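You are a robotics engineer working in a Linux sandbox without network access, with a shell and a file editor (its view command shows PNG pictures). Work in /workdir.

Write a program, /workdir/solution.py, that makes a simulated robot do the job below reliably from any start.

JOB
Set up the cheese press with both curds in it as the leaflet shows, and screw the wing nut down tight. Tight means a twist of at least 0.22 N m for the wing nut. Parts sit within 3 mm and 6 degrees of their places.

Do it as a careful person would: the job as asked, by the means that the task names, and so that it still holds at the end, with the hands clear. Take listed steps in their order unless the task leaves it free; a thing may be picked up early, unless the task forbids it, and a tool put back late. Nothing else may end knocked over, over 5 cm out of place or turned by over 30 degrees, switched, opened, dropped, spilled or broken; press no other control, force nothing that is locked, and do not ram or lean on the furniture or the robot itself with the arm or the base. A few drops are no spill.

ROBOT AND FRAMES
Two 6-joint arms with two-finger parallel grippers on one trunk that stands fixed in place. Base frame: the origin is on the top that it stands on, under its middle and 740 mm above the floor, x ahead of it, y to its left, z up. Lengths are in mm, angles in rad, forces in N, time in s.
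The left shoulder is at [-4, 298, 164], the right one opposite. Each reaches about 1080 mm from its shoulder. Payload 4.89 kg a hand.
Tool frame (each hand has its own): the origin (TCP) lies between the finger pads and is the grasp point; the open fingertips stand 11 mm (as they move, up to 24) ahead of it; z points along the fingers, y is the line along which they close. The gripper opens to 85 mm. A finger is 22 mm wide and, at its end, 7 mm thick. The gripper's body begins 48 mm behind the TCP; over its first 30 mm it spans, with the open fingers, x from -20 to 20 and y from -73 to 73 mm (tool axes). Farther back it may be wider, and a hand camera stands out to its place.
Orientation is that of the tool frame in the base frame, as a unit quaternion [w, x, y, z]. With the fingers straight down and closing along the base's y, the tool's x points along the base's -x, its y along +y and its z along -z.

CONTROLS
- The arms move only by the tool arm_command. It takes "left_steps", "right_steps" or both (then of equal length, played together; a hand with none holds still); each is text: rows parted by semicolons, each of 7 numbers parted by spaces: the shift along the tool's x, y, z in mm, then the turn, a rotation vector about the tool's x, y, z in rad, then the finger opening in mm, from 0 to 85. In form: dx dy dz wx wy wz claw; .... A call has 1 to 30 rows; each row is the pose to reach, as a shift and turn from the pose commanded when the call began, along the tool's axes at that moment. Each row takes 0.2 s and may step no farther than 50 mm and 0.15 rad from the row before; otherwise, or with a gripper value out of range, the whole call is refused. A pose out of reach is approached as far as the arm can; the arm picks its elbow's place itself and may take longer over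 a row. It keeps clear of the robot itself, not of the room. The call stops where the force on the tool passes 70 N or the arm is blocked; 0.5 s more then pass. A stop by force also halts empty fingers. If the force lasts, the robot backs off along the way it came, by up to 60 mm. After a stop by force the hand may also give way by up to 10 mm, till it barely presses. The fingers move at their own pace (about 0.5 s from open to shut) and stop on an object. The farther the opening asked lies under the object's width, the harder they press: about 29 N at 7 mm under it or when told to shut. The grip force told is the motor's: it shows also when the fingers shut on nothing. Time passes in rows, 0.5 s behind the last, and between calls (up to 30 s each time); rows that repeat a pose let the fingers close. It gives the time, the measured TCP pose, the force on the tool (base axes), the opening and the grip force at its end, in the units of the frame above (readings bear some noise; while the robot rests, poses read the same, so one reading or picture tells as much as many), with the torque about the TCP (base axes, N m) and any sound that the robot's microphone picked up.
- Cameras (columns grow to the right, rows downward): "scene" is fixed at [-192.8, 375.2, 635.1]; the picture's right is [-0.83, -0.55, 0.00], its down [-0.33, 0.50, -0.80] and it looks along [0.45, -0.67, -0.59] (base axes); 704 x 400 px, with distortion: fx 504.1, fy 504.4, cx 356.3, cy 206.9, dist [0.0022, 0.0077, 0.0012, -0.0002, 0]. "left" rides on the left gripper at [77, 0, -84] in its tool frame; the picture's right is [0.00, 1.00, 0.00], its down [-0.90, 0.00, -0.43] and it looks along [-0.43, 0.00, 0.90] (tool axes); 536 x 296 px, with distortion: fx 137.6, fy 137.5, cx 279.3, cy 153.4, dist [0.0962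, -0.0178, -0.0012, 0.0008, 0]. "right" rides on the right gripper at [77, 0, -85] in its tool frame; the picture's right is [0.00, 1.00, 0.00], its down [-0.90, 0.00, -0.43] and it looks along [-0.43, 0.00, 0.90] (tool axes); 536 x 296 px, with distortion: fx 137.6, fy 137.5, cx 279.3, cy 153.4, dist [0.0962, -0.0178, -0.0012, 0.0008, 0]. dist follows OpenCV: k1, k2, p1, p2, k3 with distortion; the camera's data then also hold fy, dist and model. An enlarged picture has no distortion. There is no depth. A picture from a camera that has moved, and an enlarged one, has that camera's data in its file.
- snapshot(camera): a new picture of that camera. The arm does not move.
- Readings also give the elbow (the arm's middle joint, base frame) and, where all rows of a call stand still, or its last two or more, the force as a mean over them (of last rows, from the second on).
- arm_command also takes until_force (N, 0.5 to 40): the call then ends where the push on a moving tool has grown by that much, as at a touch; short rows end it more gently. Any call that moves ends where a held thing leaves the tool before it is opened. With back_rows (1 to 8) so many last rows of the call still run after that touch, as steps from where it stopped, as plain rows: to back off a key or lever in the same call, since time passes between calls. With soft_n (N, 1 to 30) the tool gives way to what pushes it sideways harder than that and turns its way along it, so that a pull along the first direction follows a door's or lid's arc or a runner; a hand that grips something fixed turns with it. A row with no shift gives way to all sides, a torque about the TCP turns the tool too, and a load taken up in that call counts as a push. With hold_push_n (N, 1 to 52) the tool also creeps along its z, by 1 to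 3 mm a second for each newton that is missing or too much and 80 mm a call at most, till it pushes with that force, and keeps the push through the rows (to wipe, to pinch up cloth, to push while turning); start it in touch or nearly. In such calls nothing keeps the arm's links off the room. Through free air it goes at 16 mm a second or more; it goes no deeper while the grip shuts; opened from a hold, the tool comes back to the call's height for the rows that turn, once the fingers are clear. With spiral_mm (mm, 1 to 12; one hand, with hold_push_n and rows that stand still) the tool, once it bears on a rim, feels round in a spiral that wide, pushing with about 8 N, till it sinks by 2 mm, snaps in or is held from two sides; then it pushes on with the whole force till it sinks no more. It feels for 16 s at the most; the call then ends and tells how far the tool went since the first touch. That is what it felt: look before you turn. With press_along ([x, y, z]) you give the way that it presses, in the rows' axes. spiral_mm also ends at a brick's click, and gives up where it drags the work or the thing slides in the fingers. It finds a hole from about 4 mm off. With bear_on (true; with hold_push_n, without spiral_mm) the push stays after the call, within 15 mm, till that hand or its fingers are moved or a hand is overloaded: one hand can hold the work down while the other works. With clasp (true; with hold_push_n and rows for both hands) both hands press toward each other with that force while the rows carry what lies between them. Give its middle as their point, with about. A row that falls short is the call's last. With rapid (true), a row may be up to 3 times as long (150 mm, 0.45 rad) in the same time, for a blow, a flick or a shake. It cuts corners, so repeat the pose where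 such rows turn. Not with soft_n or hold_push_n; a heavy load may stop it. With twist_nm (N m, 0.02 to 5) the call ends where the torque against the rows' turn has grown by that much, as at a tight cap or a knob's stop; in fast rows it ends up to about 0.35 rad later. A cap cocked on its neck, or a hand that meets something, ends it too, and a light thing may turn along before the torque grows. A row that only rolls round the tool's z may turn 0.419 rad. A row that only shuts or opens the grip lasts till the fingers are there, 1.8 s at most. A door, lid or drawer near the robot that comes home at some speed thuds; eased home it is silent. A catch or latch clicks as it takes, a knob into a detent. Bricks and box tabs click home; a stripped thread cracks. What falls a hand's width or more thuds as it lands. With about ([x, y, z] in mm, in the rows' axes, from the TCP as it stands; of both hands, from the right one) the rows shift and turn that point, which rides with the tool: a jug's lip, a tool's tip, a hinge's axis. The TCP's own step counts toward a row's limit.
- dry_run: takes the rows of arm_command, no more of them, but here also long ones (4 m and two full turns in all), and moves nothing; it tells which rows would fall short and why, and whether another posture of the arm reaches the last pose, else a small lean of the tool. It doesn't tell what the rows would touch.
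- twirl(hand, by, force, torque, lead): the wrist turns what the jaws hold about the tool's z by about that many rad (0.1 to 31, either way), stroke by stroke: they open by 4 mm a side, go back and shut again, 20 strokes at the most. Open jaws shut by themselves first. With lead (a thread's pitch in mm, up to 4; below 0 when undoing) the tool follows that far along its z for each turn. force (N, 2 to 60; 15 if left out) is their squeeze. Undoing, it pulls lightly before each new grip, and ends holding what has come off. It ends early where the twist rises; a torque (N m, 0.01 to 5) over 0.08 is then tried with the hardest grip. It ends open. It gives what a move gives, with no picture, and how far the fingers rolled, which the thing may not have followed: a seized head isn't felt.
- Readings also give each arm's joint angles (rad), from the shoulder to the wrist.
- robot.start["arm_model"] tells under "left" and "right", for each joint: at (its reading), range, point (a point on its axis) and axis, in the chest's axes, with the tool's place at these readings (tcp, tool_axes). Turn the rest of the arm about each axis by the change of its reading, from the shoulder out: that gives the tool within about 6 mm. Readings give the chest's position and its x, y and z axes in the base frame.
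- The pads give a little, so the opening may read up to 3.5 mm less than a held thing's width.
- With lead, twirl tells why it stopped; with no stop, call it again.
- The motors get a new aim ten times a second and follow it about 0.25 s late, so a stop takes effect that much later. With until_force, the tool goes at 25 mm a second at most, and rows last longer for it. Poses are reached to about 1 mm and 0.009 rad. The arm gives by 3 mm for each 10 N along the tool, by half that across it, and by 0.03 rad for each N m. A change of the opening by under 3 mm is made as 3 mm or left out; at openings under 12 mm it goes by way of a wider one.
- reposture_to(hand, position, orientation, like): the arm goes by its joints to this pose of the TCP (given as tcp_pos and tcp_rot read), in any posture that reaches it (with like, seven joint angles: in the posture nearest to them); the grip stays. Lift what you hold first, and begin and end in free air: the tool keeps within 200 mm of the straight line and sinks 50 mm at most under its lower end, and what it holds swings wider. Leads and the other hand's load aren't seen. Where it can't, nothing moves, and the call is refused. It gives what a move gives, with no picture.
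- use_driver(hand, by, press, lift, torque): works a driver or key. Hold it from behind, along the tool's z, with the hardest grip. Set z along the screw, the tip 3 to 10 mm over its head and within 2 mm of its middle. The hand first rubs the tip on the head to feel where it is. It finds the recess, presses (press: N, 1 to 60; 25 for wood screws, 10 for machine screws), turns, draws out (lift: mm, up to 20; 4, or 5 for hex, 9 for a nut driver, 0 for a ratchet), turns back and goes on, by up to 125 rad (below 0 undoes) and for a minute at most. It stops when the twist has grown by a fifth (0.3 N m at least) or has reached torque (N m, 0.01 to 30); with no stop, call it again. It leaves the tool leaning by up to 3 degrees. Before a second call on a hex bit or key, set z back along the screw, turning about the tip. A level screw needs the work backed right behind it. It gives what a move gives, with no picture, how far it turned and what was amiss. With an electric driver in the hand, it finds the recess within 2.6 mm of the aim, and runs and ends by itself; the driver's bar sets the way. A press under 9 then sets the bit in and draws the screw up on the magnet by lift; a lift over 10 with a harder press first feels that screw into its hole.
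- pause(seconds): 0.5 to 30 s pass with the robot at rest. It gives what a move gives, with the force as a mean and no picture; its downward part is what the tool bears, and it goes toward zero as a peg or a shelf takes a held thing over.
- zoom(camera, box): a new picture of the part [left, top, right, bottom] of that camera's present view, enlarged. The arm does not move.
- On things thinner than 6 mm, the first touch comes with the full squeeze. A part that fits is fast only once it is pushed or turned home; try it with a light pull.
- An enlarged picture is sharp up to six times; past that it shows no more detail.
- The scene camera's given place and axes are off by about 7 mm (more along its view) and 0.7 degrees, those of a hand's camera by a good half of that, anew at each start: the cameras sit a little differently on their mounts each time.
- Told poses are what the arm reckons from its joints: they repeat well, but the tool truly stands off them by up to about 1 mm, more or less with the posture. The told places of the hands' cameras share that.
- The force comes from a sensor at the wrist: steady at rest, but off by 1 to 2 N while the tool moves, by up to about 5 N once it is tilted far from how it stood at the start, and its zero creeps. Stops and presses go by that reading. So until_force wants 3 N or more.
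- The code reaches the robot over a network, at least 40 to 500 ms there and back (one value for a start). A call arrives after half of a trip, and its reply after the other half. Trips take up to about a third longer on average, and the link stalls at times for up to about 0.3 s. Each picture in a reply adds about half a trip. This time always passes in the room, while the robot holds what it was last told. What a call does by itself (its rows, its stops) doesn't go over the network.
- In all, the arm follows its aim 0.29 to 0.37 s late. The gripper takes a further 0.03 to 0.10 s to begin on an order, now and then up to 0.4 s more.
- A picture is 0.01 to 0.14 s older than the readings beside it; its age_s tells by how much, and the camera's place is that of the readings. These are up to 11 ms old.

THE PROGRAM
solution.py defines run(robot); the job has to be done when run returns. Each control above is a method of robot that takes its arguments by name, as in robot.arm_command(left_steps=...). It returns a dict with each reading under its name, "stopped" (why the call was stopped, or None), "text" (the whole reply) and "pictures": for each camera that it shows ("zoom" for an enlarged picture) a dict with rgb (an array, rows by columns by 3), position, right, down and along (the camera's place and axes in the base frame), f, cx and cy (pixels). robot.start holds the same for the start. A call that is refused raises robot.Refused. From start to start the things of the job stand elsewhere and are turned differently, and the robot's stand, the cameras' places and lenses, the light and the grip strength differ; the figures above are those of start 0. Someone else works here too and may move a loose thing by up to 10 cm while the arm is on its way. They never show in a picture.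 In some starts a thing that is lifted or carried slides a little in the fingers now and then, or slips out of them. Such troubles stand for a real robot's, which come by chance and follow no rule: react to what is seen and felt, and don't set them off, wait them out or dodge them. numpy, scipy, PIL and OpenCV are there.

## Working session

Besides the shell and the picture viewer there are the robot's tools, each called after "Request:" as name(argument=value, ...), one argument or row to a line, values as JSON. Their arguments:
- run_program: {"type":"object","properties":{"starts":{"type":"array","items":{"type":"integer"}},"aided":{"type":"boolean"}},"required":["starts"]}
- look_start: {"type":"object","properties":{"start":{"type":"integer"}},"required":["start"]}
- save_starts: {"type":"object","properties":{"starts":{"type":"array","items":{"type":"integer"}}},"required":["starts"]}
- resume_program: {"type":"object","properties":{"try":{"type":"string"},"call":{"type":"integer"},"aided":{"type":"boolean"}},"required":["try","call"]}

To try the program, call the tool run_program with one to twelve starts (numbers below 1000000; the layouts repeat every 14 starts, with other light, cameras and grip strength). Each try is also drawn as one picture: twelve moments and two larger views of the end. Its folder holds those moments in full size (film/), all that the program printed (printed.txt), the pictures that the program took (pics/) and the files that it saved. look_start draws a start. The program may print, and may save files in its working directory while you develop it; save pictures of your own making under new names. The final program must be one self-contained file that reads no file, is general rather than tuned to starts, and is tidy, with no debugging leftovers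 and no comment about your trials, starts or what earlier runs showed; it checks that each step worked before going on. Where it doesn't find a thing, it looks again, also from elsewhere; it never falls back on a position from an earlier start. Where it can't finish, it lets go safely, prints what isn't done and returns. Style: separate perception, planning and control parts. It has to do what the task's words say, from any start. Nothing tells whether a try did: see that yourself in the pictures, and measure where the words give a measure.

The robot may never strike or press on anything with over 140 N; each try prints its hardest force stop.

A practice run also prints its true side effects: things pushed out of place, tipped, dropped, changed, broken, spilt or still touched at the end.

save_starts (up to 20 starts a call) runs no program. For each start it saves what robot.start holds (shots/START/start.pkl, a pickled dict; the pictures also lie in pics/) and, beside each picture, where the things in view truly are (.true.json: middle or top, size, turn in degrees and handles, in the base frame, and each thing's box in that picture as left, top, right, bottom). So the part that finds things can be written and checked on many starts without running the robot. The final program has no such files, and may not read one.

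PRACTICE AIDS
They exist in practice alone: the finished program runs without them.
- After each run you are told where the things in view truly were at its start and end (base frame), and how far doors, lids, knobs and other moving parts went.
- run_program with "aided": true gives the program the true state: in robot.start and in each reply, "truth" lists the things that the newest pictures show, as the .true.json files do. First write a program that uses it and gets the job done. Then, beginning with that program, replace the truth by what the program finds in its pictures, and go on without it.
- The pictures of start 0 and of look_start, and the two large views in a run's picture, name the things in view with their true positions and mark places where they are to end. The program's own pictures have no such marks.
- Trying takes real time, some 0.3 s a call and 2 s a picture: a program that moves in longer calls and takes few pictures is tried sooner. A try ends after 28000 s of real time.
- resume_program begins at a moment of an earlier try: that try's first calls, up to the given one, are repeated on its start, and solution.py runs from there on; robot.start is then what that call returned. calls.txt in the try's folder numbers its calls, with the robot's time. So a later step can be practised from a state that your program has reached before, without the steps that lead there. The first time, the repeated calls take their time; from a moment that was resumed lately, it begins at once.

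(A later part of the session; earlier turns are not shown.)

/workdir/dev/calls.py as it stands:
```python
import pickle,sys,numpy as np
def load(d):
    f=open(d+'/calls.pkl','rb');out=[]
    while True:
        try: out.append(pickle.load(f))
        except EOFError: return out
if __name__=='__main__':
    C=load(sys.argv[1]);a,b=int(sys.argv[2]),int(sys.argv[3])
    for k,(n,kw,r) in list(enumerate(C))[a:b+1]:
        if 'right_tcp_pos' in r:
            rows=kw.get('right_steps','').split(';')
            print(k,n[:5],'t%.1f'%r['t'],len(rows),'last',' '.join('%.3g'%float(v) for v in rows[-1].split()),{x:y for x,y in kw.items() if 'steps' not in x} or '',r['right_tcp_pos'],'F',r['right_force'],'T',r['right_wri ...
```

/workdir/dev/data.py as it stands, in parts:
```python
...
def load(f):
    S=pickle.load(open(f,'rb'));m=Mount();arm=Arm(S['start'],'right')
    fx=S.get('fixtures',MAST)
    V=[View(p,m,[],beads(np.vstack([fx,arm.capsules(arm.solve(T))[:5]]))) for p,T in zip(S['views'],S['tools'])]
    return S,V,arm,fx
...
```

View /workdir/dev/out.png

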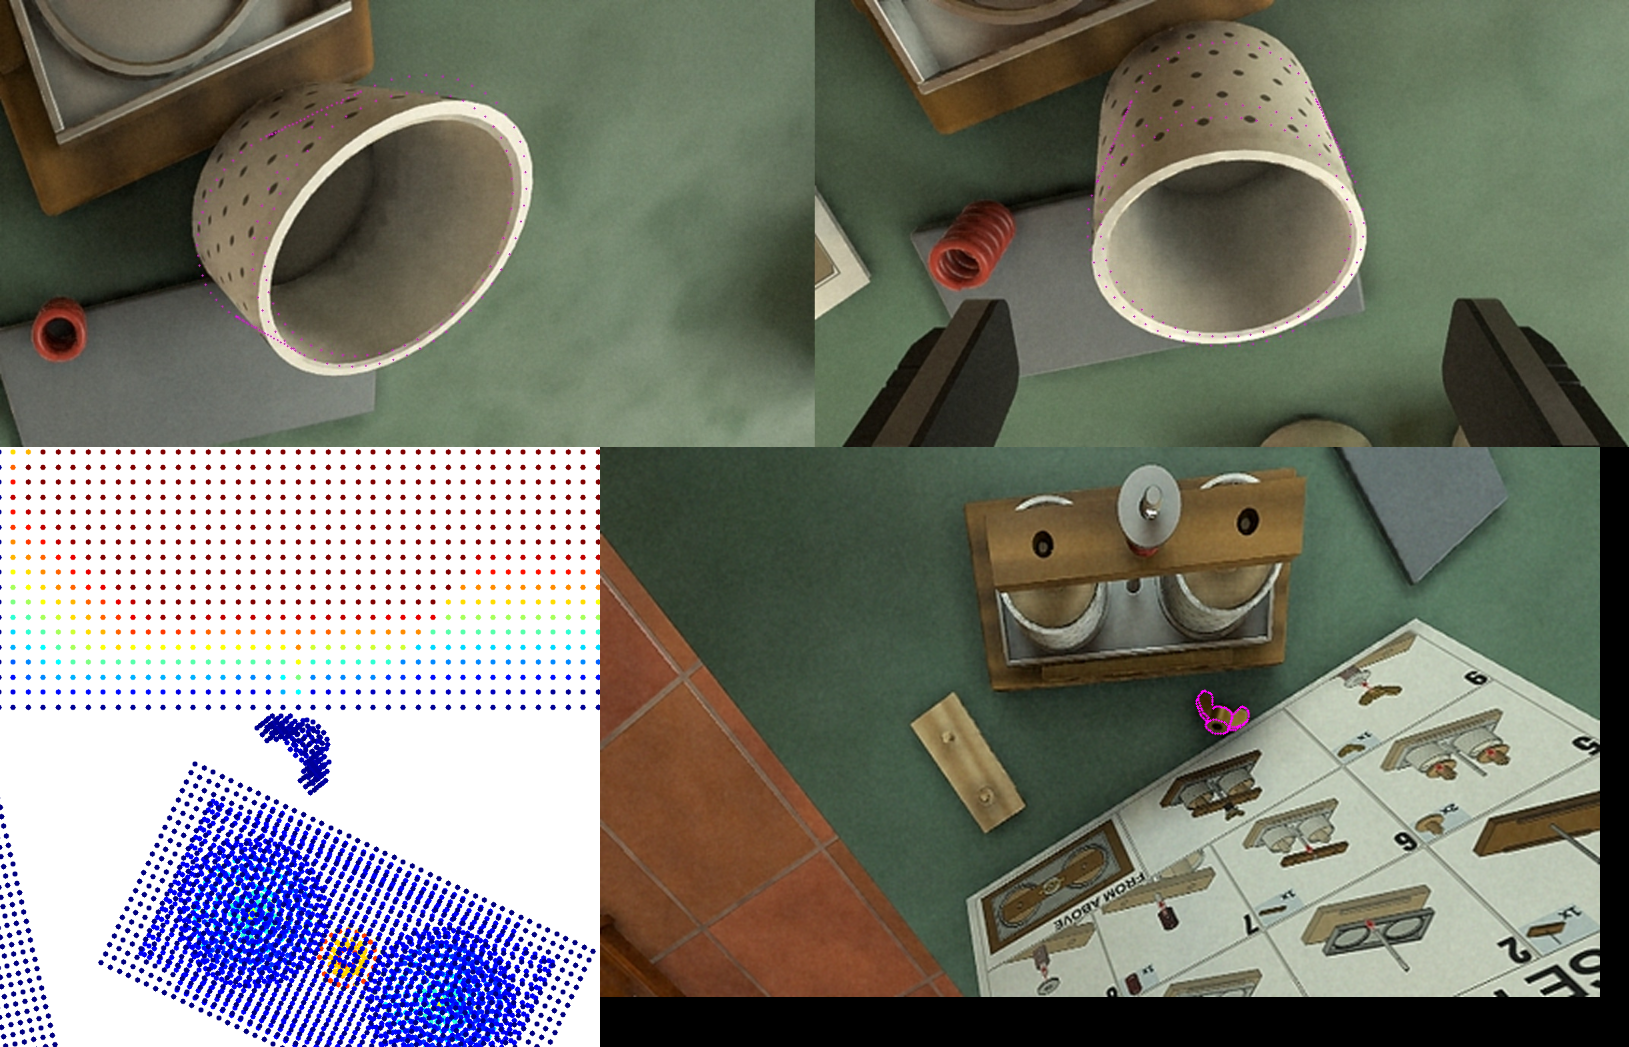

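```bash
cd /workdir; python3 - <<'E'
import json,glob
seen=set()
for f in sorted(glob.glob('shots/*/pics/*scene*.true.json'))[:30]:
    d=json.load(open(f));d=d if isinstance(d,list) else d.get('things',d)
    for t in d:
        if 'leaflet' in t['name']:
            k=str({a:b for a,b in t.items() if a not in('box',)})
            if k not in seen: seen.add(k);print(f.split('/')[1],k[:200])
E
cat dev/u12.py; cat dev/data.py; cat dev/slips.py
```

```text
0 {'name': 'cheese pressing frame leaflet', 'centre': [606.0, -251.0, 133.0], 'size': [420.0, 193.0, 265.0], 'yaw': -89.0, 'tilt': 0, 'foot_top_z': [0.0, 265.0]}
1 {'name': 'cheese pressing frame leaflet', 'centre': [612.0, -225.0, 133.0], 'size': [420.0, 193.0, 265.0], 'yaw': -89.0, 'tilt': 0, 'foot_top_z': [0.0, 265.0]}
11 {'name': 'cheese pressing frame leaflet', 'centre': [612.0, -254.0, 133.0], 'size': [420.0, 193.0, 265.0], 'yaw': -91.0, 'tilt': 0, 'foot_top_z': [0.0, 265.0]}
11 {'name': 'cider flagons leaflet', 'centre': [612.0, 385.0, 133.0], 'size': [420.0, 193.0, 265.0], 'yaw': -90.0, 'tilt': 0, 'foot_top_z': [0.0, 265.0]}
12 {'name': 'cheese pressing frame leaflet', 'centre': [609.0, -238.0, 133.0], 'size': [420.0, 193.0, 265.0], 'yaw': -89.0, 'tilt': 0, 'foot_top_z': [0.0, 265.0]}
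13 {'name': 'cheese pressing frame leaflet', 'centre': [612.0, -237.0, 133.0], 'size': [420.0, 193.0, 265.0], 'yaw': -90.0, 'tilt': 0, 'foot_top_z': [0.0, 265.0]}
2 {'name': 'cheese pressing frame leaflet', 'centre': [604.0, -239.0, 133.0], 'size': [420.0, 193.0, 265.0], 'yaw': -89.0, 'tilt': 0, 'foot_top_z': [0.0, 265.0]}
5 {'name': 'cheese pressing frame leaflet', 'centre': [606.0, -222.0, 133.0], 'size': [420.0, 193.0, 265.0], 'yaw': -90.0, 'tilt': 0, 'foot_top_z': [0.0, 265.0]}
6 {'name': 'cheese pressing frame leaflet', 'centre': [615.0, -247.0, 133.0], 'size': [420.0, 193.0, 265.0], 'yaw': -90.0, 'tilt': 0, 'foot_top_z': [0.0, 265.0]}
7 {'name': 'cheese pressing frame leaflet', 'centre': [606.0, -303.0, 133.0], 'size': [420.0, 193.0, 265.0], 'yaw': -90.0, 'tilt': 0, 'foot_top_z': [0.0, 265.0]}
8 {'name': 'cheese pressing frame leaflet', 'centre': [605.0, -252.0, 133.0], 'size': [420.0, 193.0, 265.0], 'yaw': -89.0, 'tilt': 0, 'foot_top_z': [0.0, 265.0]}
"""tipped parts at random places: does the planner right and seat them?"""
from kin import *
rs=np.random.default_rng(int(sys.argv[1]));TAGS='28 29 30 31 32 33 34 35 36 38 40 41 9 11'.split()
KINDS=dict(nutA=(NUT,X*2.12,0),nutB=(NUT,X*PI/2,0),nutR=(NUT,X*PI/2,.33),curd=(CURD,Y*PI/2,0),mould=(MOULD,Y*PI/2,0),inv=(MOULD,Y*PI,0),foll=(FOLLOWER,Y*2.046,0),spring=(SPRING,Y*PI/2,0))
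for kind in sys.argv[3:]:
  for n in range(int(sys.argv[2])):
    shape,fall,roll=KINDS[kind];t=rs.choice(TAGS);w=make(t,0);seat=last_seat(shape)
    for s in seats_before(shape):
        w.built[s]=Part(s.shape,s.home(w.press.pose));w.loose.remove(next(p for p in w.loose if p.shape is s.shape))
    p=next(p for p in w.loose if p.shape is shape);other=cKDTree(np.vstack([w.clutter]+[q.cloud for q in w.parts if q is not p])[:,:2]);a=p.pose[:3,3].copy()
    for _ in range(500):
        xy=a+(w.press.pose[:3,3]-a)*rs.uniform(0,1)+rs.normal(size=3)*40;T=turn(Z*rs.uniform(0,2*PI))@turn(fall)@turn(Z*roll*rs.choice([-1,1]));q=Part(shape,T)
        T=shift(xy[0]-q.middle[0],xy[1]-q.middle[1],-q.underside)@T;c=apply(T,shape.cloud)[:,:2]
        if other.query(c)[0].min()>6 and length(c-[60,-420]).min()>80 and length(c).min()>60: break
    p.pose=T;NOTES.clear();t0=time.time();res='ok';at=p.middle.round()[:2];gap=other.query(c)[0].min()
    try: w.fit_part(seat)
    except Trouble as e: res='FAIL %s'%e
    print(kind,t,at,'gap %.0f foot %.0f'%(gap,length(at-[60,-420])),res,'%.0fs'%(time.time()-t0),'|',' ; '.join(re.sub(r'grasp [a-z ]*Hold\(.*bite=([\d.]+), cost=([\d.]+), aside=([-\d.]+).*?\)',r'b\1 c\2 a\3',re.sub(r'\[.*\]','',n)) for n in NOTES),flush=True)
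from viz import *
FILES=sorted(glob.glob('/workdir/runs/019_start*/survey.pkl'))+['/workdir/runs/016_start9/survey.pkl','/workdir/runs/015_start11/survey.pkl']
def tag(f): return f.split('start')[-1].split('/')[0]
def truth_all(S):
    out={}
    for v in S['views']:
        for t in v['truth'] or []: out[(t['name'],tuple(np.round(np.array(t['centre'])/8)))]=t
    return list(out.values())
def load(f):
    S=pickle.load(open(f,'rb'));m=Mount();arm=Arm(S['start'],'right')
    fx=S.get('fixtures',MAST)
    V=[View(p,m,[],beads(np.vstack([fx,arm.capsules(arm.solve(T))[:5]]))) for p,T in zip(S['views'],S['tools'])]
    return S,V,arm,fx
N2=dict(NAMES);N2['peg block']=PEG_BLOCK;N2['curd slate']=SLATE
"""when do held parts leave the hand, and how do they end?"""
import sys,re,numpy as np
from calls import load
for d in sys.argv[1:]:
    try: C=load(d);L=open(d+'/log.txt').read().splitlines();P=open(d+'/printed.txt').read()
    except Exception: continue
    for m in re.finditer(r'Trouble: ([^\n]*(?:slipped|between the fingers|come along)[^\n]*)\n\[#(\d+)',P):
        k=int(m[2]);g=[l for l in L if '] grasp' in l and int(l[2:].split(']')[0])<=k]
        if not g or k>=len(C): continue
        name=g[-1].split('grasp ')[1].split(' Hold')[0];k0=int(g[-1][2:].split(']')[0])
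        lift=[j for j in range(k0,k+1) if C[j][0]=='zoom' and j>k0+4][:1] or [k]
        press=[t for j in range(k,0,-1) for t in C[j][2].get('truth') or [] if t['name']=='press base'][:1]
        r=[C[j][2] for j in range(k,0,-1) if 'right_tcp_pos' in C[j][2]][0];p=np.array(r['right_tcp_pos'])
        st=[l for l in L if '] stock' in l and int(l[2:].split(']')[0])>k][:1]
        print(d[-11:],'#%d'%k,name,'after %.1f s'%(r['t']-C[lift[0]-1][2].get('t',0)),'z %.0f'%p[2],'to rod %.0f'%np.hypot(*(p[:2]-press[0]['centre'][:2])) if press else '',re.findall(r"\('%s', (\[[^\]]*\], \d+)"%name,st[0]) if st else '')
```

```bash
cd /workdir/dev; cat > slips2.py <<'E'
import sys,re,glob,numpy as np
from calls import load
for d in sorted(glob.glob('../runs/02[5-9]_*')+glob.glob('../runs/03[0138]_*')+glob.glob('../runs/04*_*')):
    try: C=load(d);L=open(d+'/log.txt').read().splitlines();P=open(d+'/printed.txt').read()
    except Exception: continue
    done=set()
    for m in re.finditer(r'Trouble: ([^\n]*(?:slipped|between the fingers)[^\n]*)\n\[#(\d+)',P):
        k=int(m[2]);num=lambda l:int(l[2:].split(']')[0])
        g=[l for l in L if '] grasp' in l and num(l)<=k]
        if not g or k>=len(C): continue
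        name=g[-1].split('grasp ')[1].split(' Hold')[0];k0=num(g[-1])
        if name in done: continue
        done.add(name)
        ld=[num(l) for l in L if '] load' in l and k0<num(l)<=k]
        if not ld: continue
        ev=[j for j in range(ld[0],k+1) if 'left the tool' in (C[j][2].get('stopped') or '')]
        if not ev: continue
        j=ev[-1];r=C[j][2];p=np.array(r['right_tcp_pos']);t0=[C[i][2]['t'] for i in range(ld[0],0,-1) if 't' in C[i][2]][0]
        st=[l for l in L if '] stock' in l and num(l)>k][:1];pr=[l for l in L if '] stock' in l and num(l)<=k][-1:]
        c=np.array(eval(re.findall(r"press base', (\[[^\]]*\])",pr[0])[0])) if pr else p*0
        print(d[-11:],'#%d'%j,name,'%.0fs'%(r['t']-t0),'move',sum(C[i][0]=='arm_command' for i in range(ld[0],j+1)),'z %.0f'%p[2],'rod %.0f'%np.hypot(*(p-c)[:2]),[(np.round(np.array(eval(a))-[*c[:2],0]).astype(int).tolist(),b) for a,b in re.findall(r"\('%s', (\[[^\]]*\]), (\d+)"%name,st[0])] if st else '')
E
python3 slips2.py
```

```text
026_start42 #472 wing nut 2s move 1 z 43 rod 133 [([-129, -25, 10], '0')]
026_start50 #209 follower 8s move 2 z 135 rod 154 [([-8, 54, 100], '0'), ([-179, -79, 26], '0')]
026_start50 #354 wing nut 7s move 2 z 138 rod 233 []
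026_start54 #171 curd 6s move 2 z 156 rod 314 [([1, 51, 52], '0'), ([-207, 311, 21], '0')]
028_start60 #115 whey pan 5s move 2 z 122 rod 278 [([-217, 297, 8], '0')]
028_start61 #162 curd 6s move 2 z 216 rod 285 [([10, 52, 52], '0'), ([40, 266, 21], '0')]
028_start63 #81 cheese mould 5s move 2 z 134 rod 226 [([-286, 14, 31], '0'), ([-172, 238, 33], '90')]
028_start65 #54 whey pan 7s move 2 z 52 rod 206 [([-202, 58, 8], '0')]
028_start66 #547 wing nut 3s move 1 z 43 rod 130 [([-128, -9, 10], '0')]
028_start67 #348 wing nut 7s move 2 z 222 rod 102 [([-99, 28, 11], '0')]
031_start72 #379 wing nut 5s move 2 z 73 rod 158 [([-134, -68, 8], '116')]
031_start75 #105 cheese mould 6s move 2 z 141 rod 320 [([10, 51, 60], '0'), ([-176, 282, 31], '0')]
031_start79 #412 spring 8s move 2 z 186 rod 112 [([-159, 91, 10], '90')]
031_start79 #537 washer 3s move 1 z 42 rod 129 [([-126, -23, 3], '0')]
031_start80 #52 whey pan 2s move 1 z 51 rod 129 [([-164, 21, 8], '0')]
031_start81 #129 curd 6s move 2 z 129 rod 232 [([-124, 215, 21], '0'), ([22, 271, 21], '0')]
038_start85 #1558 wing nut 1726s move 1052 z 381 rod 282 []
038_start88 #68 whey pan 2s move 1 z 52 rod 320 [([-218, 302, 8], '0')]
038_start88 #442 wing nut 13s move 3 z 197 rod 95 [([-219, -79, 8], '121')]
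038_start91 #214 follower 6s move 2 z 183 rod 187 [([-111, -135, 27], '0'), ([-206, -204, 27], '0')]
038_start92 #54 whey pan 6s move 2 z 224 rod 238 [([-258, 46, 8], '0')]
40_start100 #250 curd 5s move 2 z 276 rod 314 [([10, 52, 52], '0'), ([136, 273, 21], '0')]
40_start106 #81 cheese mould 6s move 2 z 140 rod 81 [([-299, 243, 31], '0'), ([-41, 147, 42], '0')]
040_start99 #334 wing nut 15s move 5 z 224 rod 7 [([105, 23, 8], '119')]
```

```bash
cd /workdir; ls; ls dev | head -100; wc -l src/*.py; cp -r src dev/src_040
```

```text
dev
pics
runs
shots
solution.py
src
start0
__pycache__
a.jpg
a.png
audit.py
b.png
ba0.py
c.png
cal004.npy
calls.py
cover.py
cq.py
cq2.py
data.py
det_11.pkl
det_28.pkl
det_29.pkl
det_30.pkl
det_31.pkl
det_32.pkl
det_33.pkl
det_34.pkl
det_35.pkl
det_36.pkl
det_38.pkl
det_40.pkl
det_41.pkl
det_9.pkl
drv.py
dry.py
e1.py
e2.py
e3.py
e32.py
e33.py
e34.py
e40.py
e41.py
e42.py
e43.py
e44.py
e45.py
e46.py
ed.py
err.py
final.py
geo.py
geo2.py
h1.py
h2.py
h3.py
h4.py
k1.txt
k2.txt
kin.py
kinA.txt
kinB.txt
lastpos.py
lay.py
lay2.py
lib0.py
mast.py
mk.py
mont.py
mount_11.npy
mount_28.npy
mount_29.npy
mount_30.npy
mount_31.npy
mount_32.npy
mount_33.npy
mount_34.npy
mount_35.npy
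mount_36.npy
mount_38.npy
mount_40.npy
mount_41.npy
mount_9.npy
o1.txt
o2.txt
o_bar1.png
o_base1.png
o_base2.png
o_blk1.png
o_crd1.png
o_fol1.png
o_fol2.png
o_mld1.png
o_mld2.png
o_nut1.png
o_nut2.png
o_pan1.png
o_pan2.png
o_rod1.png
o_rod2.png
o_spr1.png
o_wash1.png
out.png
place_err.py
r1.png
r2.png
   335 src/s0_geometry.py
   238 src/s1a_fit.py
   270 src/s1b_scan.py
   103 src/s2a_arm.py
   468 src/s2b_plan.py
   174 src/s3_control.py
   682 src/s4_job.py
  2270 total
```

```bash
cd /workdir; cat src/s0_geometry.py src/s1a_fit.py
```

```text
"""Assemble the cheese press as its leaflet shows and screw the wing nut tight.

The right hand does the work and looks with its own camera; the left one stands aside.
Lengths are in mm and angles in rad. A pose is a 4 x 4 matrix in the base frame.

    GEOMETRY    poses and the shapes of the kit and the hand
    PERCEPTION  finding the parts and fitting their outlines to pictures
    PLANNING    arm kinematics, clearances, grasps and paths
    CONTROL     moving, gripping, feeling and taking pictures
    THE JOB     the leaflet's steps, each with its check
"""
import collections
import contextlib
import copy
import functools
import itertools
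from dataclasses import dataclass, field, replace

import cv2
import numpy as np
from scipy import ndimage
from scipy.spatial import cKDTree
from scipy.spatial.transform import Rotation

# ======================================================================================
# GEOMETRY
# ======================================================================================

PI = np.pi
X, Y, Z = np.eye(3)


def shift(x=0.0, y=0.0, z=0.0):
    pose = np.eye(4)
    pose[:3, 3] = x, y, z
    return pose


def turn(rotation_vector):
    pose = np.eye(4)
    pose[:3, :3] = cv2.Rodrigues(np.array(rotation_vector, float))[0]
    return pose


def placed(position, yaw=0.0):
    return shift(*position) @ turn(Z * yaw)


def inverse(pose):
    result = np.eye(4)
    result[:3, :3] = pose[:3, :3].T
    result[:3, 3] = -pose[:3, :3].T @ pose[:3, 3]
    return result


def apply(pose, points):
    return np.asarray(points, float) @ pose[:3, :3].T + pose[:3, 3]


def rotation_of(pose):
    return Rotation.from_matrix(pose[:3, :3]).as_rotvec()


def yaw_of(pose):
    return np.arctan2(pose[1, 0], pose[0, 0])


def lean_of(pose):
    """The angle between the pose's z and the vertical."""
    return np.arccos(np.clip(pose[2, 2], -1, 1))


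def wrapped(angle, period=2 * PI):
    return (angle + period / 2) % period - period / 2


def length(vectors):
    return np.linalg.norm(vectors, axis=-1)


def unit(vectors):
    return vectors / (length(vectors)[..., None] + 1e-12)


def flat_gap(pose, other):
    return length(pose[:2, 3] - other[:2, 3])


def separation(pose, other):
    """How far two poses are apart, a turn counted at 150 mm from its axis."""
    return np.hypot(length((pose - other)[:3, 3]), 150 * length(rotation_of(inverse(pose) @ other)))


def between(start, end, share):
    """The pose at that share of the straight way from start to end."""
    pose = start @ turn(rotation_of(inverse(start) @ end) * share)
    pose[:3, 3] = start[:3, 3] + share * (end[:3, 3] - start[:3, 3])
    return pose


def tool_down(position, heading, tilt=0.0):
    """A hand that points down, with its camera looking toward heading; tilt raises that look."""
    return placed(position, heading) @ turn(Y * (PI - tilt))


class Solid:
    """A union of boxes (x0, x1, y0, y1, z0, z1) and upright tubes (x, y, bore, radius, z0, z1)."""

    def __init__(self, boxes=(), tubes=()):
        boxes = np.sort(np.array(boxes, float).reshape(-1, 3, 2), axis=2)
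        self.low, self.high = boxes[..., 0], boxes[..., 1]
        self.tubes = np.array(tubes, float).reshape(-1, 6)
        around = [[(x - r, x + r), (y - r, y + r), (z0, z1)] for x, y, _, r, z0, z1 in self.tubes]
        self.corners = np.array([corner for box in [*boxes, *around] for corner in itertools.product(*box)])
        self.bounds = self.corners.min(axis=0), self.corners.max(axis=0)

    def distance(self, points):
        """How far each point lies outside; below zero inside."""
        points = points[:, None]
        over = np.maximum(self.low - points, points - self.high)
        x, y, bore, radius, z0, z1 = self.tubes.T
        radial = np.hypot(points[..., 0] - x, points[..., 1] - y)
        ring = np.stack([np.maximum(radial - radius, np.where(bore > 0, bore - radial, -radius)),
                         np.maximum(z0 - points[..., 2], points[..., 2] - z1)], axis=-1)
        gaps = [length(np.maximum(d, 0)) + np.minimum(d.max(axis=-1), 0) for d in (over, ring)]
        return np.hstack(gaps).min(axis=1)

    def hides(self, points, eye, grow):
        """Whether the solid, grown by that much, stands between each point and the eye."""
        points = points[:, None]
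        ray = eye - points + 1e-7
        a, b = (self.low - grow - points) / ray, (self.high + grow - points) / ray
        enter, leave = np.minimum(a, b).max(axis=-1), np.maximum(a, b).min(axis=-1)
        hidden = (np.maximum(enter, 0) < np.minimum(leave, 1)).any(axis=1)

        x, y, bore, radius, z0, z1 = self.tubes.T
        a, b = (z0 - grow - points[..., 2]) / ray[..., 2], (z1 + grow - points[..., 2]) / ray[..., 2]
        dx, dy = points[..., 0] - x, points[..., 1] - y
        square = ray[..., 0] ** 2 + ray[..., 1] ** 2
        nearest = -(dx * ray[..., 0] + dy * ray[..., 1]) / square
        miss = (dx ** 2 + dy ** 2) / square - nearest ** 2
        outer = np.sqrt(np.maximum((radius + grow) ** 2 / square - miss, 0))
        inner = np.sqrt(np.maximum(np.where(bore > 0, bore - grow, 0) ** 2 / square - miss, 0))
        enter = np.maximum(np.maximum(np.minimum(a, b), nearest - outer), 0)
        leave = np.minimum(np.minimum(np.maximum(a, b), nearest + outer), 1)
        through_bore = (nearest - inner <= enter) & (leave <= nearest + inner)
        return hidden | ((enter < leave) & ~through_bore).any(axis=1)

    def surface(self, spacing):
        def span(a, b):
            return np.linspace(a, b, int(np.ceil((b - a) / spacing)) + 1)

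        points = []
        for low, high in zip(self.low, self.high):
            grid = np.stack(np.meshgrid(*map(span, low, high)), axis=-1).reshape(-1, 3)
            points.append(grid[((grid == low) | (grid == high)).any(axis=1)])
        for x, y, bore, radius, z0, z1 in self.tubes:
            for r, z in itertools.product(span(bore, radius), span(z0, z1)):
                if r == radius or z in (z0, z1):
                    points.append(ring(r, z, x, y, count=int(2 * PI * r / spacing) + 3)[0])
        return np.vstack(points)


def ring(radius, z, x=0.0, y=0.0, count=None):
    """Points and tangents along a level circle."""
    angle = np.linspace(0, 2 * PI, count or int(np.clip(2.5 * radius, 24, 56)), endpoint=False)
    cos, sin, zero = np.cos(angle), np.sin(angle), np.zeros_like(angle)
    return np.c_[x + radius * cos, y + radius * sin, z + zero], np.c_[-sin, cos, zero]


def line(start, end, count=None):
    start, end = np.array(start, float), np.array(end, float)
    count = count or int(np.clip(1.6 * np.sqrt(length(end - start)), 3, 24))
    share = (np.arange(count)[:, None] + 0.5) / count
    return start + share * (end - start), np.tile(unit(end - start), (count, 1))


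def rectangle(half_x, half_y, z):
    corners = [(half_x, half_y, z), (-half_x, half_y, z), (-half_x, -half_y, z), (half_x, -half_y, z)]
    return [line(corners[k - 1], corners[k]) for k in range(4)]


def block(half_x, half_y, z0, z1):
    uprights = [line((sx * half_x, sy * half_y, z0), (sx * half_x, sy * half_y, z1))
                for sx in (-1, 1) for sy in (-1, 1)]
    return rectangle(half_x, half_y, z0) + rectangle(half_x, half_y, z1) + uprights


class Shape:
    """A part in its own frame: it stands on z = 0 and its long side lies along x.

    edges are its sharp edges, posts its upright cylinders (radius, z0, z1), whose outline depends
    on the eye. It looks the same again after a turn by period; 0 means that it is round. A
    reversible part is the same upside down.
    """

    def __init__(self, name, solid, edges, posts=(), period=0.0, reversible=False):
        self.name, self.solid, self.posts, self.period, self.reversible = name, solid, posts, period, reversible
        self.points = np.vstack([points for points, _ in edges])
        self.tangents = np.vstack([tangents for _, tangents in edges])
        self.cloud = solid.surface(5.0)
        self.height = self.cloud[:, 2].max()
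        self.radius = length(self.cloud[:, :2]).max()
        self.scale = np.ones(3)

    def squeezed(self, width):
        """The same shape, with its outline pressed to that width along y."""
        shape = copy.copy(self)
        shape.scale = np.array([1, width / (2 * self.radius), 1])
        return shape

    def upended(self, pose):
        """The pose with the shape's top and bottom swapped."""
        return pose @ shift(z=self.height) @ turn(Y * PI)

    def guises(self, pose):
        """All poses that put the shape where this one does."""
        if not self.period and lean_of(pose) > 0.02:
            pose = pose @ turn(Z * np.arctan2(pose[2, 1], pose[2, 0]))
        return [end @ turn(Z * spin) for end in (pose, self.upended(pose))[:1 + self.reversible]
                for spin in np.arange(0, 2 * PI - 0.01, self.period or PI / 12)]

    def outline(self, eye):
        """The edge points and their tangents that an eye at that place sees."""
        edges, eye = [(self.points, self.tangents)], eye / self.scale
        bearing, away = np.arctan2(eye[1], eye[0]), length(eye[:2])
        for radius, z0, z1 in self.posts:
            if away > 1.2 * radius:
                for side in bearing + np.array([-1, 1]) * np.arccos(radius / away):
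                    x, y = radius * np.cos(side), radius * np.sin(side)
                    edges.append(line((x, y, z0), (x, y, z1), int(3 * np.sqrt(z1 - z0))))
        points, tangents = (np.vstack(column) for column in zip(*edges))
        seen = ~self.solid.hides(points, eye, -0.12)
        return points[seen] * self.scale, unit(tangents[seen] * self.scale)


def wing_edges():
    profile = [(9, 2.2), (15.3, 5), (21.8, 13.5), (21.2, 19.5), (18.5, 22), (13, 22), (9, 13)]
    return [line((end * x0, side, z0), (end * x1, side, z1))
            for end in (-1, 1) for side in (-2.4, 2.4)
            for (x0, z0), (x1, z1) in zip(profile, profile[1:])]


BOARD_TOP, RAIL_TOP, ROD_TOP, ROD_RADIUS, PITCH = 24.0, 30.0, 180.0, 4.0, 1.25
PAN_FLOOR, MOULD_FLOOR, SEAT_OFFSET, FOLLOWER_SHOULDER = 4.0, 3.0, 52.0, 44.0

PRESS = Shape("press base",
              Solid([(-110, 110, -55, 55, 0, BOARD_TOP), (-70, 70, 43, 51, BOARD_TOP, RAIL_TOP),
                     (-70, 70, -51, -43, BOARD_TOP, RAIL_TOP)], [(0, 0, 0, ROD_RADIUS, BOARD_TOP, ROD_TOP - 1)]),
              block(110, 55, 0, BOARD_TOP) + [ring(3.05, ROD_TOP)]
              + [line((-70, y, RAIL_TOP), (70, y, RAIL_TOP)) for y in (-51, -43, 43, 51)],
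              [(ROD_RADIUS, BOARD_TOP + 8, ROD_TOP - 2)], PI)
ROD_END = Shape("rod", Solid(tubes=[(0, 0, 0, ROD_RADIUS, -40, -1.8), (0, 0, 0, 3.05, -2, 0)]),
                [ring(3.05, 0, count=32), ring(ROD_RADIUS, -1.8, count=32)], [(ROD_RADIUS, -40, -2)])
PAN = Shape("whey pan",
            Solid([(-94, 94, -42, 42, 0, PAN_FLOOR), (-94, 94, 40, 42, 0, 16), (-94, 94, -42, -40, 0, 16),
                   (92, 94, -42, 42, 0, 16), (-94, -92, -42, 42, 0, 16)],
                  [(side * SEAT_OFFSET, 0, 34.5, 36.5, 0, 10) for side in (-1, 1)]),
            block(94, 42, 0, 16) + rectangle(92, 40, 16) + [ring(4.75, PAN_FLOOR, count=32)]
            + [ring(radius, 10, side * SEAT_OFFSET, count=32) for side in (-1, 1) for radius in (34.5, 36.5)],
            period=PI)
MOULD = Shape("cheese mould", Solid(tubes=[(0, 0, 29.5, 32.5, 0, 62), (0, 0, 0, 32.5, 0, MOULD_FLOOR)]),
              [ring(32.5, 62), ring(29.5, 62), ring(32.5, 0)], [(32.5, 0, 62)])
CURD = Shape("curd", Solid(tubes=[(0, 0, 0, 27.4, 4, 38), (0, 0, 0, 24.4, 0, 42)]),
             [ring(24.4, 42), ring(27.4, 38), ring(27.4, 4), ring(24.4, 0)], [(27.4, 4, 38)], reversible=True)
FOLLOWER = Shape("follower",
                 Solid(tubes=[(0, 0, 0, 28.5, 0, 10), (0, 0, 0, 11, 10, FOLLOWER_SHOULDER),
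                              (0, 0, 0, 3.9, FOLLOWER_SHOULDER, 51), (0, 0, 0, 2.3, 51, 54)]),
                 [ring(28.5, 0), ring(28.5, 10), ring(11, 10), ring(11, FOLLOWER_SHOULDER), ring(2.3, 54, count=10)],
                 [(11, 10, FOLLOWER_SHOULDER), (3.9, FOLLOWER_SHOULDER, 50)])
BAR = Shape("crossbar", Solid([(-80, 80, -15, 15, 0, 16)]),
            block(80, 15, 0, 16) + [ring(4.7, 16)] + [ring(5.3, 16, side * SEAT_OFFSET) for side in (-1, 1)],
            period=PI, reversible=True)
SPRING = Shape("spring", Solid(tubes=[(0, 0, 6.2, 9.4, 1, 29), (0, 0, 7.3, 8.3, 0, 30)]),
               [ring(9.4, 29), ring(6.2, 29), ring(9.4, 1), ring(6.2, 1)], [(9.4, 1, 29)], reversible=True)
WASHER = Shape("washer", Solid(tubes=[(0, 0, 4.5, 14, 0, 4)]),
               [ring(14, 4, count=48), ring(4.5, 4), ring(14, 0)], reversible=True)
NUT = Shape("wing nut",
            Solid([(end * x0, end * x1, -2.3, 2.3, z0, z1) for end in (-1, 1)
                   for x0, x1, z0, z1 in ((8, 15, 5, 13), (13, 21, 13, 21.7), (10.5, 18, 9, 17))],
                  [(0, 0, 4.2, 9, 0, 11)]),
            [ring(9, 11, count=36), ring(4.2, 11), ring(9, 0)] + wing_edges(), [(9, 0, 11)], PI)
PEG_BLOCK = Shape("peg block", Solid([(-50, 50, -22, 22, 0, 10)]), block(50, 22, 0, 10), period=PI)
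SLATE = Shape("slate", Solid([(-78, 78, -36, 36, 0, 8)]), block(78, 36, 0, 8), period=PI)

OPEN = 85.0


def finger_reach(opening):
    """How far the fingertips stand ahead of the TCP: they swing on links as they close."""
    return np.sqrt(57.15 ** 2 - (opening / 2 - 4.9) ** 2) - 32.3


@functools.lru_cache(maxsize=None)
def gripper(opening):
    """Solids in the tool frame: the fingertips, the rest of the hand, and what the camera sees of it."""
    half, tip = opening / 2, finger_reach(opening)

    def pairs(*finger):
        return [(-x, x, side * max(half + y0, 0), side * min(half + y1, 73), z0, z1)
                for side in (-1, 1) for x, y0, y1, z0, z1 in finger]

    tips = pairs((11, 0, 7, tip - 38, tip), (7.5, 7, 13, tip - 40, tip - 6))
    links = pairs((15, 0, 16, tip - 50, tip - 38), (15, 0, 33, tip - 62, tip - 44), (20, -8, 42, -62, tip - 61))
    body = [(-20, 20, -73, 73, -100, -52), (-59, -30, -20, 20, -125, -82),
            (62, 102, -20, 20, -122, -82), (30, 70, -12, 12, -125, -104)]
    return Solid(tips), Solid(links + body, [(0, 0, 0, 39, -160, -98)]), Solid(tips + links + body[:1])


@dataclass(eq=False)
class Part:
    shape: Shape
    pose: np.ndarray
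    match: float = 0.0   # the share of its outline that the last pictures showed where it is thought to be

    @property
    def middle(self):
        return apply(self.pose, Z * self.shape.height / 2)

    @property
    def cloud(self):
        return apply(self.pose, self.shape.cloud)

    @property
    def screen(self):
        return self.shape.solid, self.pose

    @property
    def underside(self):
        return self.cloud[:, 2].min()

    @property
    def tipped(self):
        """Whether it lies on its side or stands on its head."""
        return all(pose[2, 2] < 0.75 for pose in (self.pose, self.shape.upended(self.pose))[:1 + self.shape.reversible])


# ======================================================================================
# PERCEPTION
# ======================================================================================

def camera_pose(picture):
    """The camera's pose as the robot tells it."""
    u, _, v = np.linalg.svd(np.array([picture[key] for key in ("right", "down", "along")]).T)
    pose = shift(*picture["position"])
    pose[:3, :3] = u @ v
    return pose


@dataclass
class Mount:
    """How the camera truly sits, relative to its told pose."""
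    error: np.ndarray = field(default_factory=lambda: np.eye(4))


class View:
    """A picture without distortion.

    What is known to stand in its way is given as screens, (solid, pose) pairs, and as balls.
    """

    def __init__(self, picture, mount, screens=(), balls=None):
        self.rgb, self.told, self.mount = picture["rgb"], camera_pose(picture), mount
        self.focal, self.centre = picture["f"], np.array([picture["cx"], picture["cy"]]) - 0.5
        self.screens = list(screens)
        self.open = np.zeros(self.rgb.shape[:2], np.uint8)
        self.open[3:-3, 3:-3] = 1
        if balls:
            self.cover(*balls)
        smooth = cv2.GaussianBlur(self.rgb.astype(np.float32), (0, 0), 0.9)
        red, green, blue = np.log(smooth + 4).transpose(2, 0, 1)
        self.tints = np.dstack([red - green, blue - green, green])
        channels = smooth @ np.array([[0.4, 0.4, 0.4], [1, -1, 0], [0.35, 0.35, -0.7]], np.float32).T
        level = cv2.GaussianBlur(channels[..., 0], (0, 0), 5)[..., None] + 30
        self.slopes = [cv2.Sobel(channels, -1, dx, 1 - dx) / (8 * level) for dx in (1, 0)]
        self.grain = float(np.percentile(np.hypot(*map(length, self.slopes)), 35))

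    @property
    def camera(self):
        return self.told @ self.mount.error

    @property
    def eye(self):
        return self.camera[:3, 3]

    def project(self, points):
        local = apply(inverse(self.camera), points)
        return local[..., :2] / np.maximum(local[..., 2:], 1) * self.focal + self.centre

    def rays(self, pixels):
        flat = (np.asarray(pixels, float) - self.centre) / self.focal
        return np.concatenate([flat, np.ones_like(flat[..., :1])], axis=-1) @ self.camera[:3, :3].T

    def cover(self, centres, radii):
        height, width = self.open.shape
        rays = unit(self.rays(np.dstack(np.meshgrid(np.arange(1.5, width, 4), np.arange(1.5, height, 4)))))
        offsets = centres - self.eye
        clear = (rays @ offsets.T < np.sqrt(np.maximum(length(offsets) ** 2 - radii ** 2, 0))).all(axis=2)
        self.open &= np.kron(clear, np.ones((4, 4), np.uint8))[:height, :width]

    def sample(self, points):
        """The pixels (rows, columns) at which the points show, and whether they do."""
        pixels = np.rint(self.project(points)).astype(int).clip(0, np.array(self.open.shape[::-1]) - 1)
        index = pixels[..., 1], pixels[..., 0]
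        return index, self.open[index] > 0

    def sees(self, points, screens=()):
        return self.sample(points)[1] & ~hidden(points, self.eye, [*self.screens, *screens])

    def edges(self, pixels, normals, reach):
        """Offsets (px) and weights of the clearest edges that cross each normal."""
        steps = np.arange(-reach, reach + 0.1, 0.5)
        grid = (pixels[:, None] + steps[:, None] * normals[:, None]).astype(np.float32)
        dx, dy = (cv2.remap(slope, grid[..., 0], grid[..., 1], cv2.INTER_CUBIC) for slope in self.slopes)
        nx, ny = normals.T[..., None, None]
        across, along = length(dx * nx + dy * ny), length(dy * nx - dx * ny)
        before, middle, after = across[:, :-2], across[:, 1:-1], across[:, 2:]
        clear = np.maximum(middle - 1.5 * along[:, 1:-1] - self.grain, 0)
        weight = np.where((middle > before) & (middle >= after), clear / (clear + 0.006 + self.grain), 0)
        offset = steps[1:-1] + 0.25 * (after - before) / np.maximum(2 * middle - before - after, 1e-9)
        best = np.argsort(-weight, axis=1)[:, :8]
        return np.take_along_axis(offset, best, 1).clip(-reach, reach), np.take_along_axis(weight, best, 1)


def hidden(points, eye, screens, grow=1.0):
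    """Which points lie behind one of the (solid, pose) pairs."""
    result = np.zeros(len(points), bool)
    for solid, pose in screens:
        back = inverse(pose)
        result |= solid.hides(apply(back, points), apply(back, eye), grow)
    return result


class Trace:
    """A shape's outline in a view and the edges found near it, measured in mm across the line of sight."""

    def __init__(self, shape, pose, view, screens, reach):
        points, tangents = shape.outline(apply(inverse(pose), view.eye))
        points, tangents = apply(pose, points), tangents @ pose[:3, :3].T
        seen = view.sees(points, screens)
        self.points, tangents = points[seen], tangents[seen]
        if not seen.any():
            return
        camera = view.camera
        pixels = view.project(self.points)
        normals = unit(view.project(self.points + 0.1 * tangents) - pixels) @ np.array([[0, 1], [-1, 0]])
        self.pixel = apply(inverse(camera), self.points)[:, 2] / view.focal
        recede = -(normals * (pixels - view.centre)).sum(axis=1) / view.focal
        self.gradient = np.c_[normals, recede] @ camera[:3, :3].T
        offsets, self.weights = view.edges(pixels, normals, int(np.clip(reach / self.pixel.min(), 5, 90)))
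        self.offsets = offsets * self.pixel[:, None]

    def jacobian(self, frame):
        """How the outline moves with shifts along the frame's axes and turns about them."""
        return np.hstack([self.gradient @ frame[:3, :3],
                          np.cross(self.points - frame[:3, 3], self.gradient) @ frame[:3, :3]])


class Evidence:
    """Several traces as one problem, linear in the unknowns."""

    def __init__(self, traces, jacobians):
        self.jacobian = np.vstack(jacobians)
        self.offsets, self.weights = (np.vstack([getattr(t, key) for t in traces]) for key in ("offsets", "weights"))
        self.sigma = np.hypot(0.9 * np.concatenate([t.pixel for t in traces]), 0.15)

    def agreement(self, change, widen=1.0):
        misses = self.offsets - (self.jacobian @ change)[:, None]
        return self.weights * np.exp(-0.5 * (misses / (widen * self.sigma[:, None])) ** 2)

    def search(self, slack):
        """The best change within the slack, by a swarm that draws together."""
        random = np.random.default_rng(0)
        rows = np.arange(len(self.sigma))
        scatter = length(self.jacobian * slack)
        bins = np.linspace(-4, 4, 241)
        swarm = random.normal(size=(2500, len(slack))) * 1.2
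        for spread in (0.3, 0.2, 0.13, 0.08, 0.05, 0.03, 0.02):
            width = np.hypot(self.sigma, 0.7 * spread * scatter)
            span = scatter + self.sigma
            misses = self.offsets[:, None] - (bins * span[:, None])[..., None]
            table = (self.weights[:, None] * np.exp(-0.5 * (misses / width[:, None, None]) ** 2)).max(axis=2)
            cells = np.rint(((swarm * slack) @ self.jacobian.T / span + 4) * 30).astype(int).clip(0, 240)
            score = table[rows, cells].mean(axis=1) - 0.004 * (swarm ** 2).sum(axis=1)
            best = swarm[np.argsort(-score)[:30]]
            swarm = np.vstack([best, np.repeat(best, 25, axis=0) + random.normal(size=(750, len(slack))) * spread])
        return best[0] * slack

    def settle(self, slack, done):
        """The change that brings the outline onto its nearest edges; done is the change made so far."""
        change = np.zeros(len(slack))
        scaled = self.jacobian * slack
        for widen in (2.0, 1.6, 1.3, 1.0, 1.0):
            agreement = self.agreement(change, widen)
            nearest = agreement.argmax(axis=1)[:, None]
            weight = np.take_along_axis(agreement, nearest, 1)[:, 0] / self.sigma ** 2 / 3
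            target = np.take_along_axis(self.offsets, nearest, 1)[:, 0]
            change = slack * np.linalg.solve(scaled.T * weight @ scaled + np.eye(len(slack)),
                                             scaled.T * weight @ target - done / np.maximum(slack, 1e-9))
        return change


def nudged(pose, frame, change):
    return frame @ shift(*change[:3]) @ turn(change[3:]) @ inverse(frame) @ pose


def spun(part, angle):
    """The part's pose after a turn about the vertical through its middle."""
    return nudged(part.pose, shift(*part.middle), np.r_[0, 0, 0, Z * angle])


def fit(shape, pose, views, slack, frame=None, screens=()):
    """Fit a shape's outline to the views, starting at pose.

    slack tells how far it may shift along and turn about the axes of frame (by default the base's
    axes at the part's middle). Returns the pose and the share of the outline that lies on edges.
    """
    slack, done = np.array(slack, float), np.zeros(6)
    if frame is None:
        frame = shift(*apply(pose, Z * shape.height / 2))
    wide = 3 * (length(slack[:3]) + length(slack[3:]) * shape.radius / 2)
    for reach in (wide, 2.0, 1.0, 1.0):
        traces = [t for t in (Trace(shape, pose, view, screens, reach) for view in views) if len(t.points)]
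        if sum(len(t.points) for t in traces) < 20:
            return pose, 0.0
        evidence = Evidence(traces, [t.jacobian(frame) for t in traces])
        change = evidence.search(slack) if reach is wide else evidence.settle(slack, done)
        pose, done = nudged(pose, frame, change), done + change
    return pose, float(evidence.agreement(change, 1.3).max(axis=1).mean())


def best_fit(shape, guesses, *arguments, **options):
    return max((fit(shape, guess, *arguments, **options) for guess in guesses), key=lambda found: found[1])


def calibrate(mount, sightings):
    """Correct the camera's mount so that parts fit in all their views at once.

    sightings are (part, its views, its slack). The parts' poses are corrected too. Returns the fit's quality.
    """
    slack = np.concatenate([[4, 4, 4, 0.007, 0.007, 0.007], *(own for _, _, own in sightings)])
    done = np.zeros(len(slack))
    for round_ in range(6):
        traces, jacobians = [], []
        for k, (part, views, _) in enumerate(sightings, 1):
            for view in views:
                seen = part.pose
                if round_ < 2:
                    loose = np.array([4, 4, 2, 0, 0, 0.02 * bool(part.shape.period)]) / (1 + 2 * round_)
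                    seen, quality = fit(part.shape, seen, [view], loose)
                    if quality < 0.35:
                        continue
                trace = Trace(part.shape, seen, view, (), 1.5)
                if len(trace.points) < 20:
                    continue
                jacobian = np.zeros((len(trace.points), len(slack)))
                jacobian[:, :6] = -trace.jacobian(view.camera)
                jacobian[:, 6 * k:6 * k + 6] = trace.jacobian(shift(*part.pose[:3, 3]))
                if round_ < 2:
                    moved = trace.points - apply(part.pose @ inverse(seen), trace.points)
                    trace.offsets = np.tile((moved * trace.gradient).sum(axis=1)[:, None], trace.offsets.shape[1])
                    trace.pixel = trace.pixel + 3.0 / (1 + 4 * round_)
                traces.append(trace)
                jacobians.append(jacobian)
        if not traces:
            return 0.0
        evidence = Evidence(traces, jacobians)
        change = evidence.settle(slack, done)
        done += change
        mount.error = mount.error @ shift(*change[:3]) @ turn(change[3:6])
        for k, (part, _, _) in enumerate(sightings, 1):
            part.pose = nudged(part.pose, shift(*part.pose[:3, 3]), change[6 * k:6 * k + 6])
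    return float(evidence.agreement(change, 1.3).max(axis=1).mean())
```

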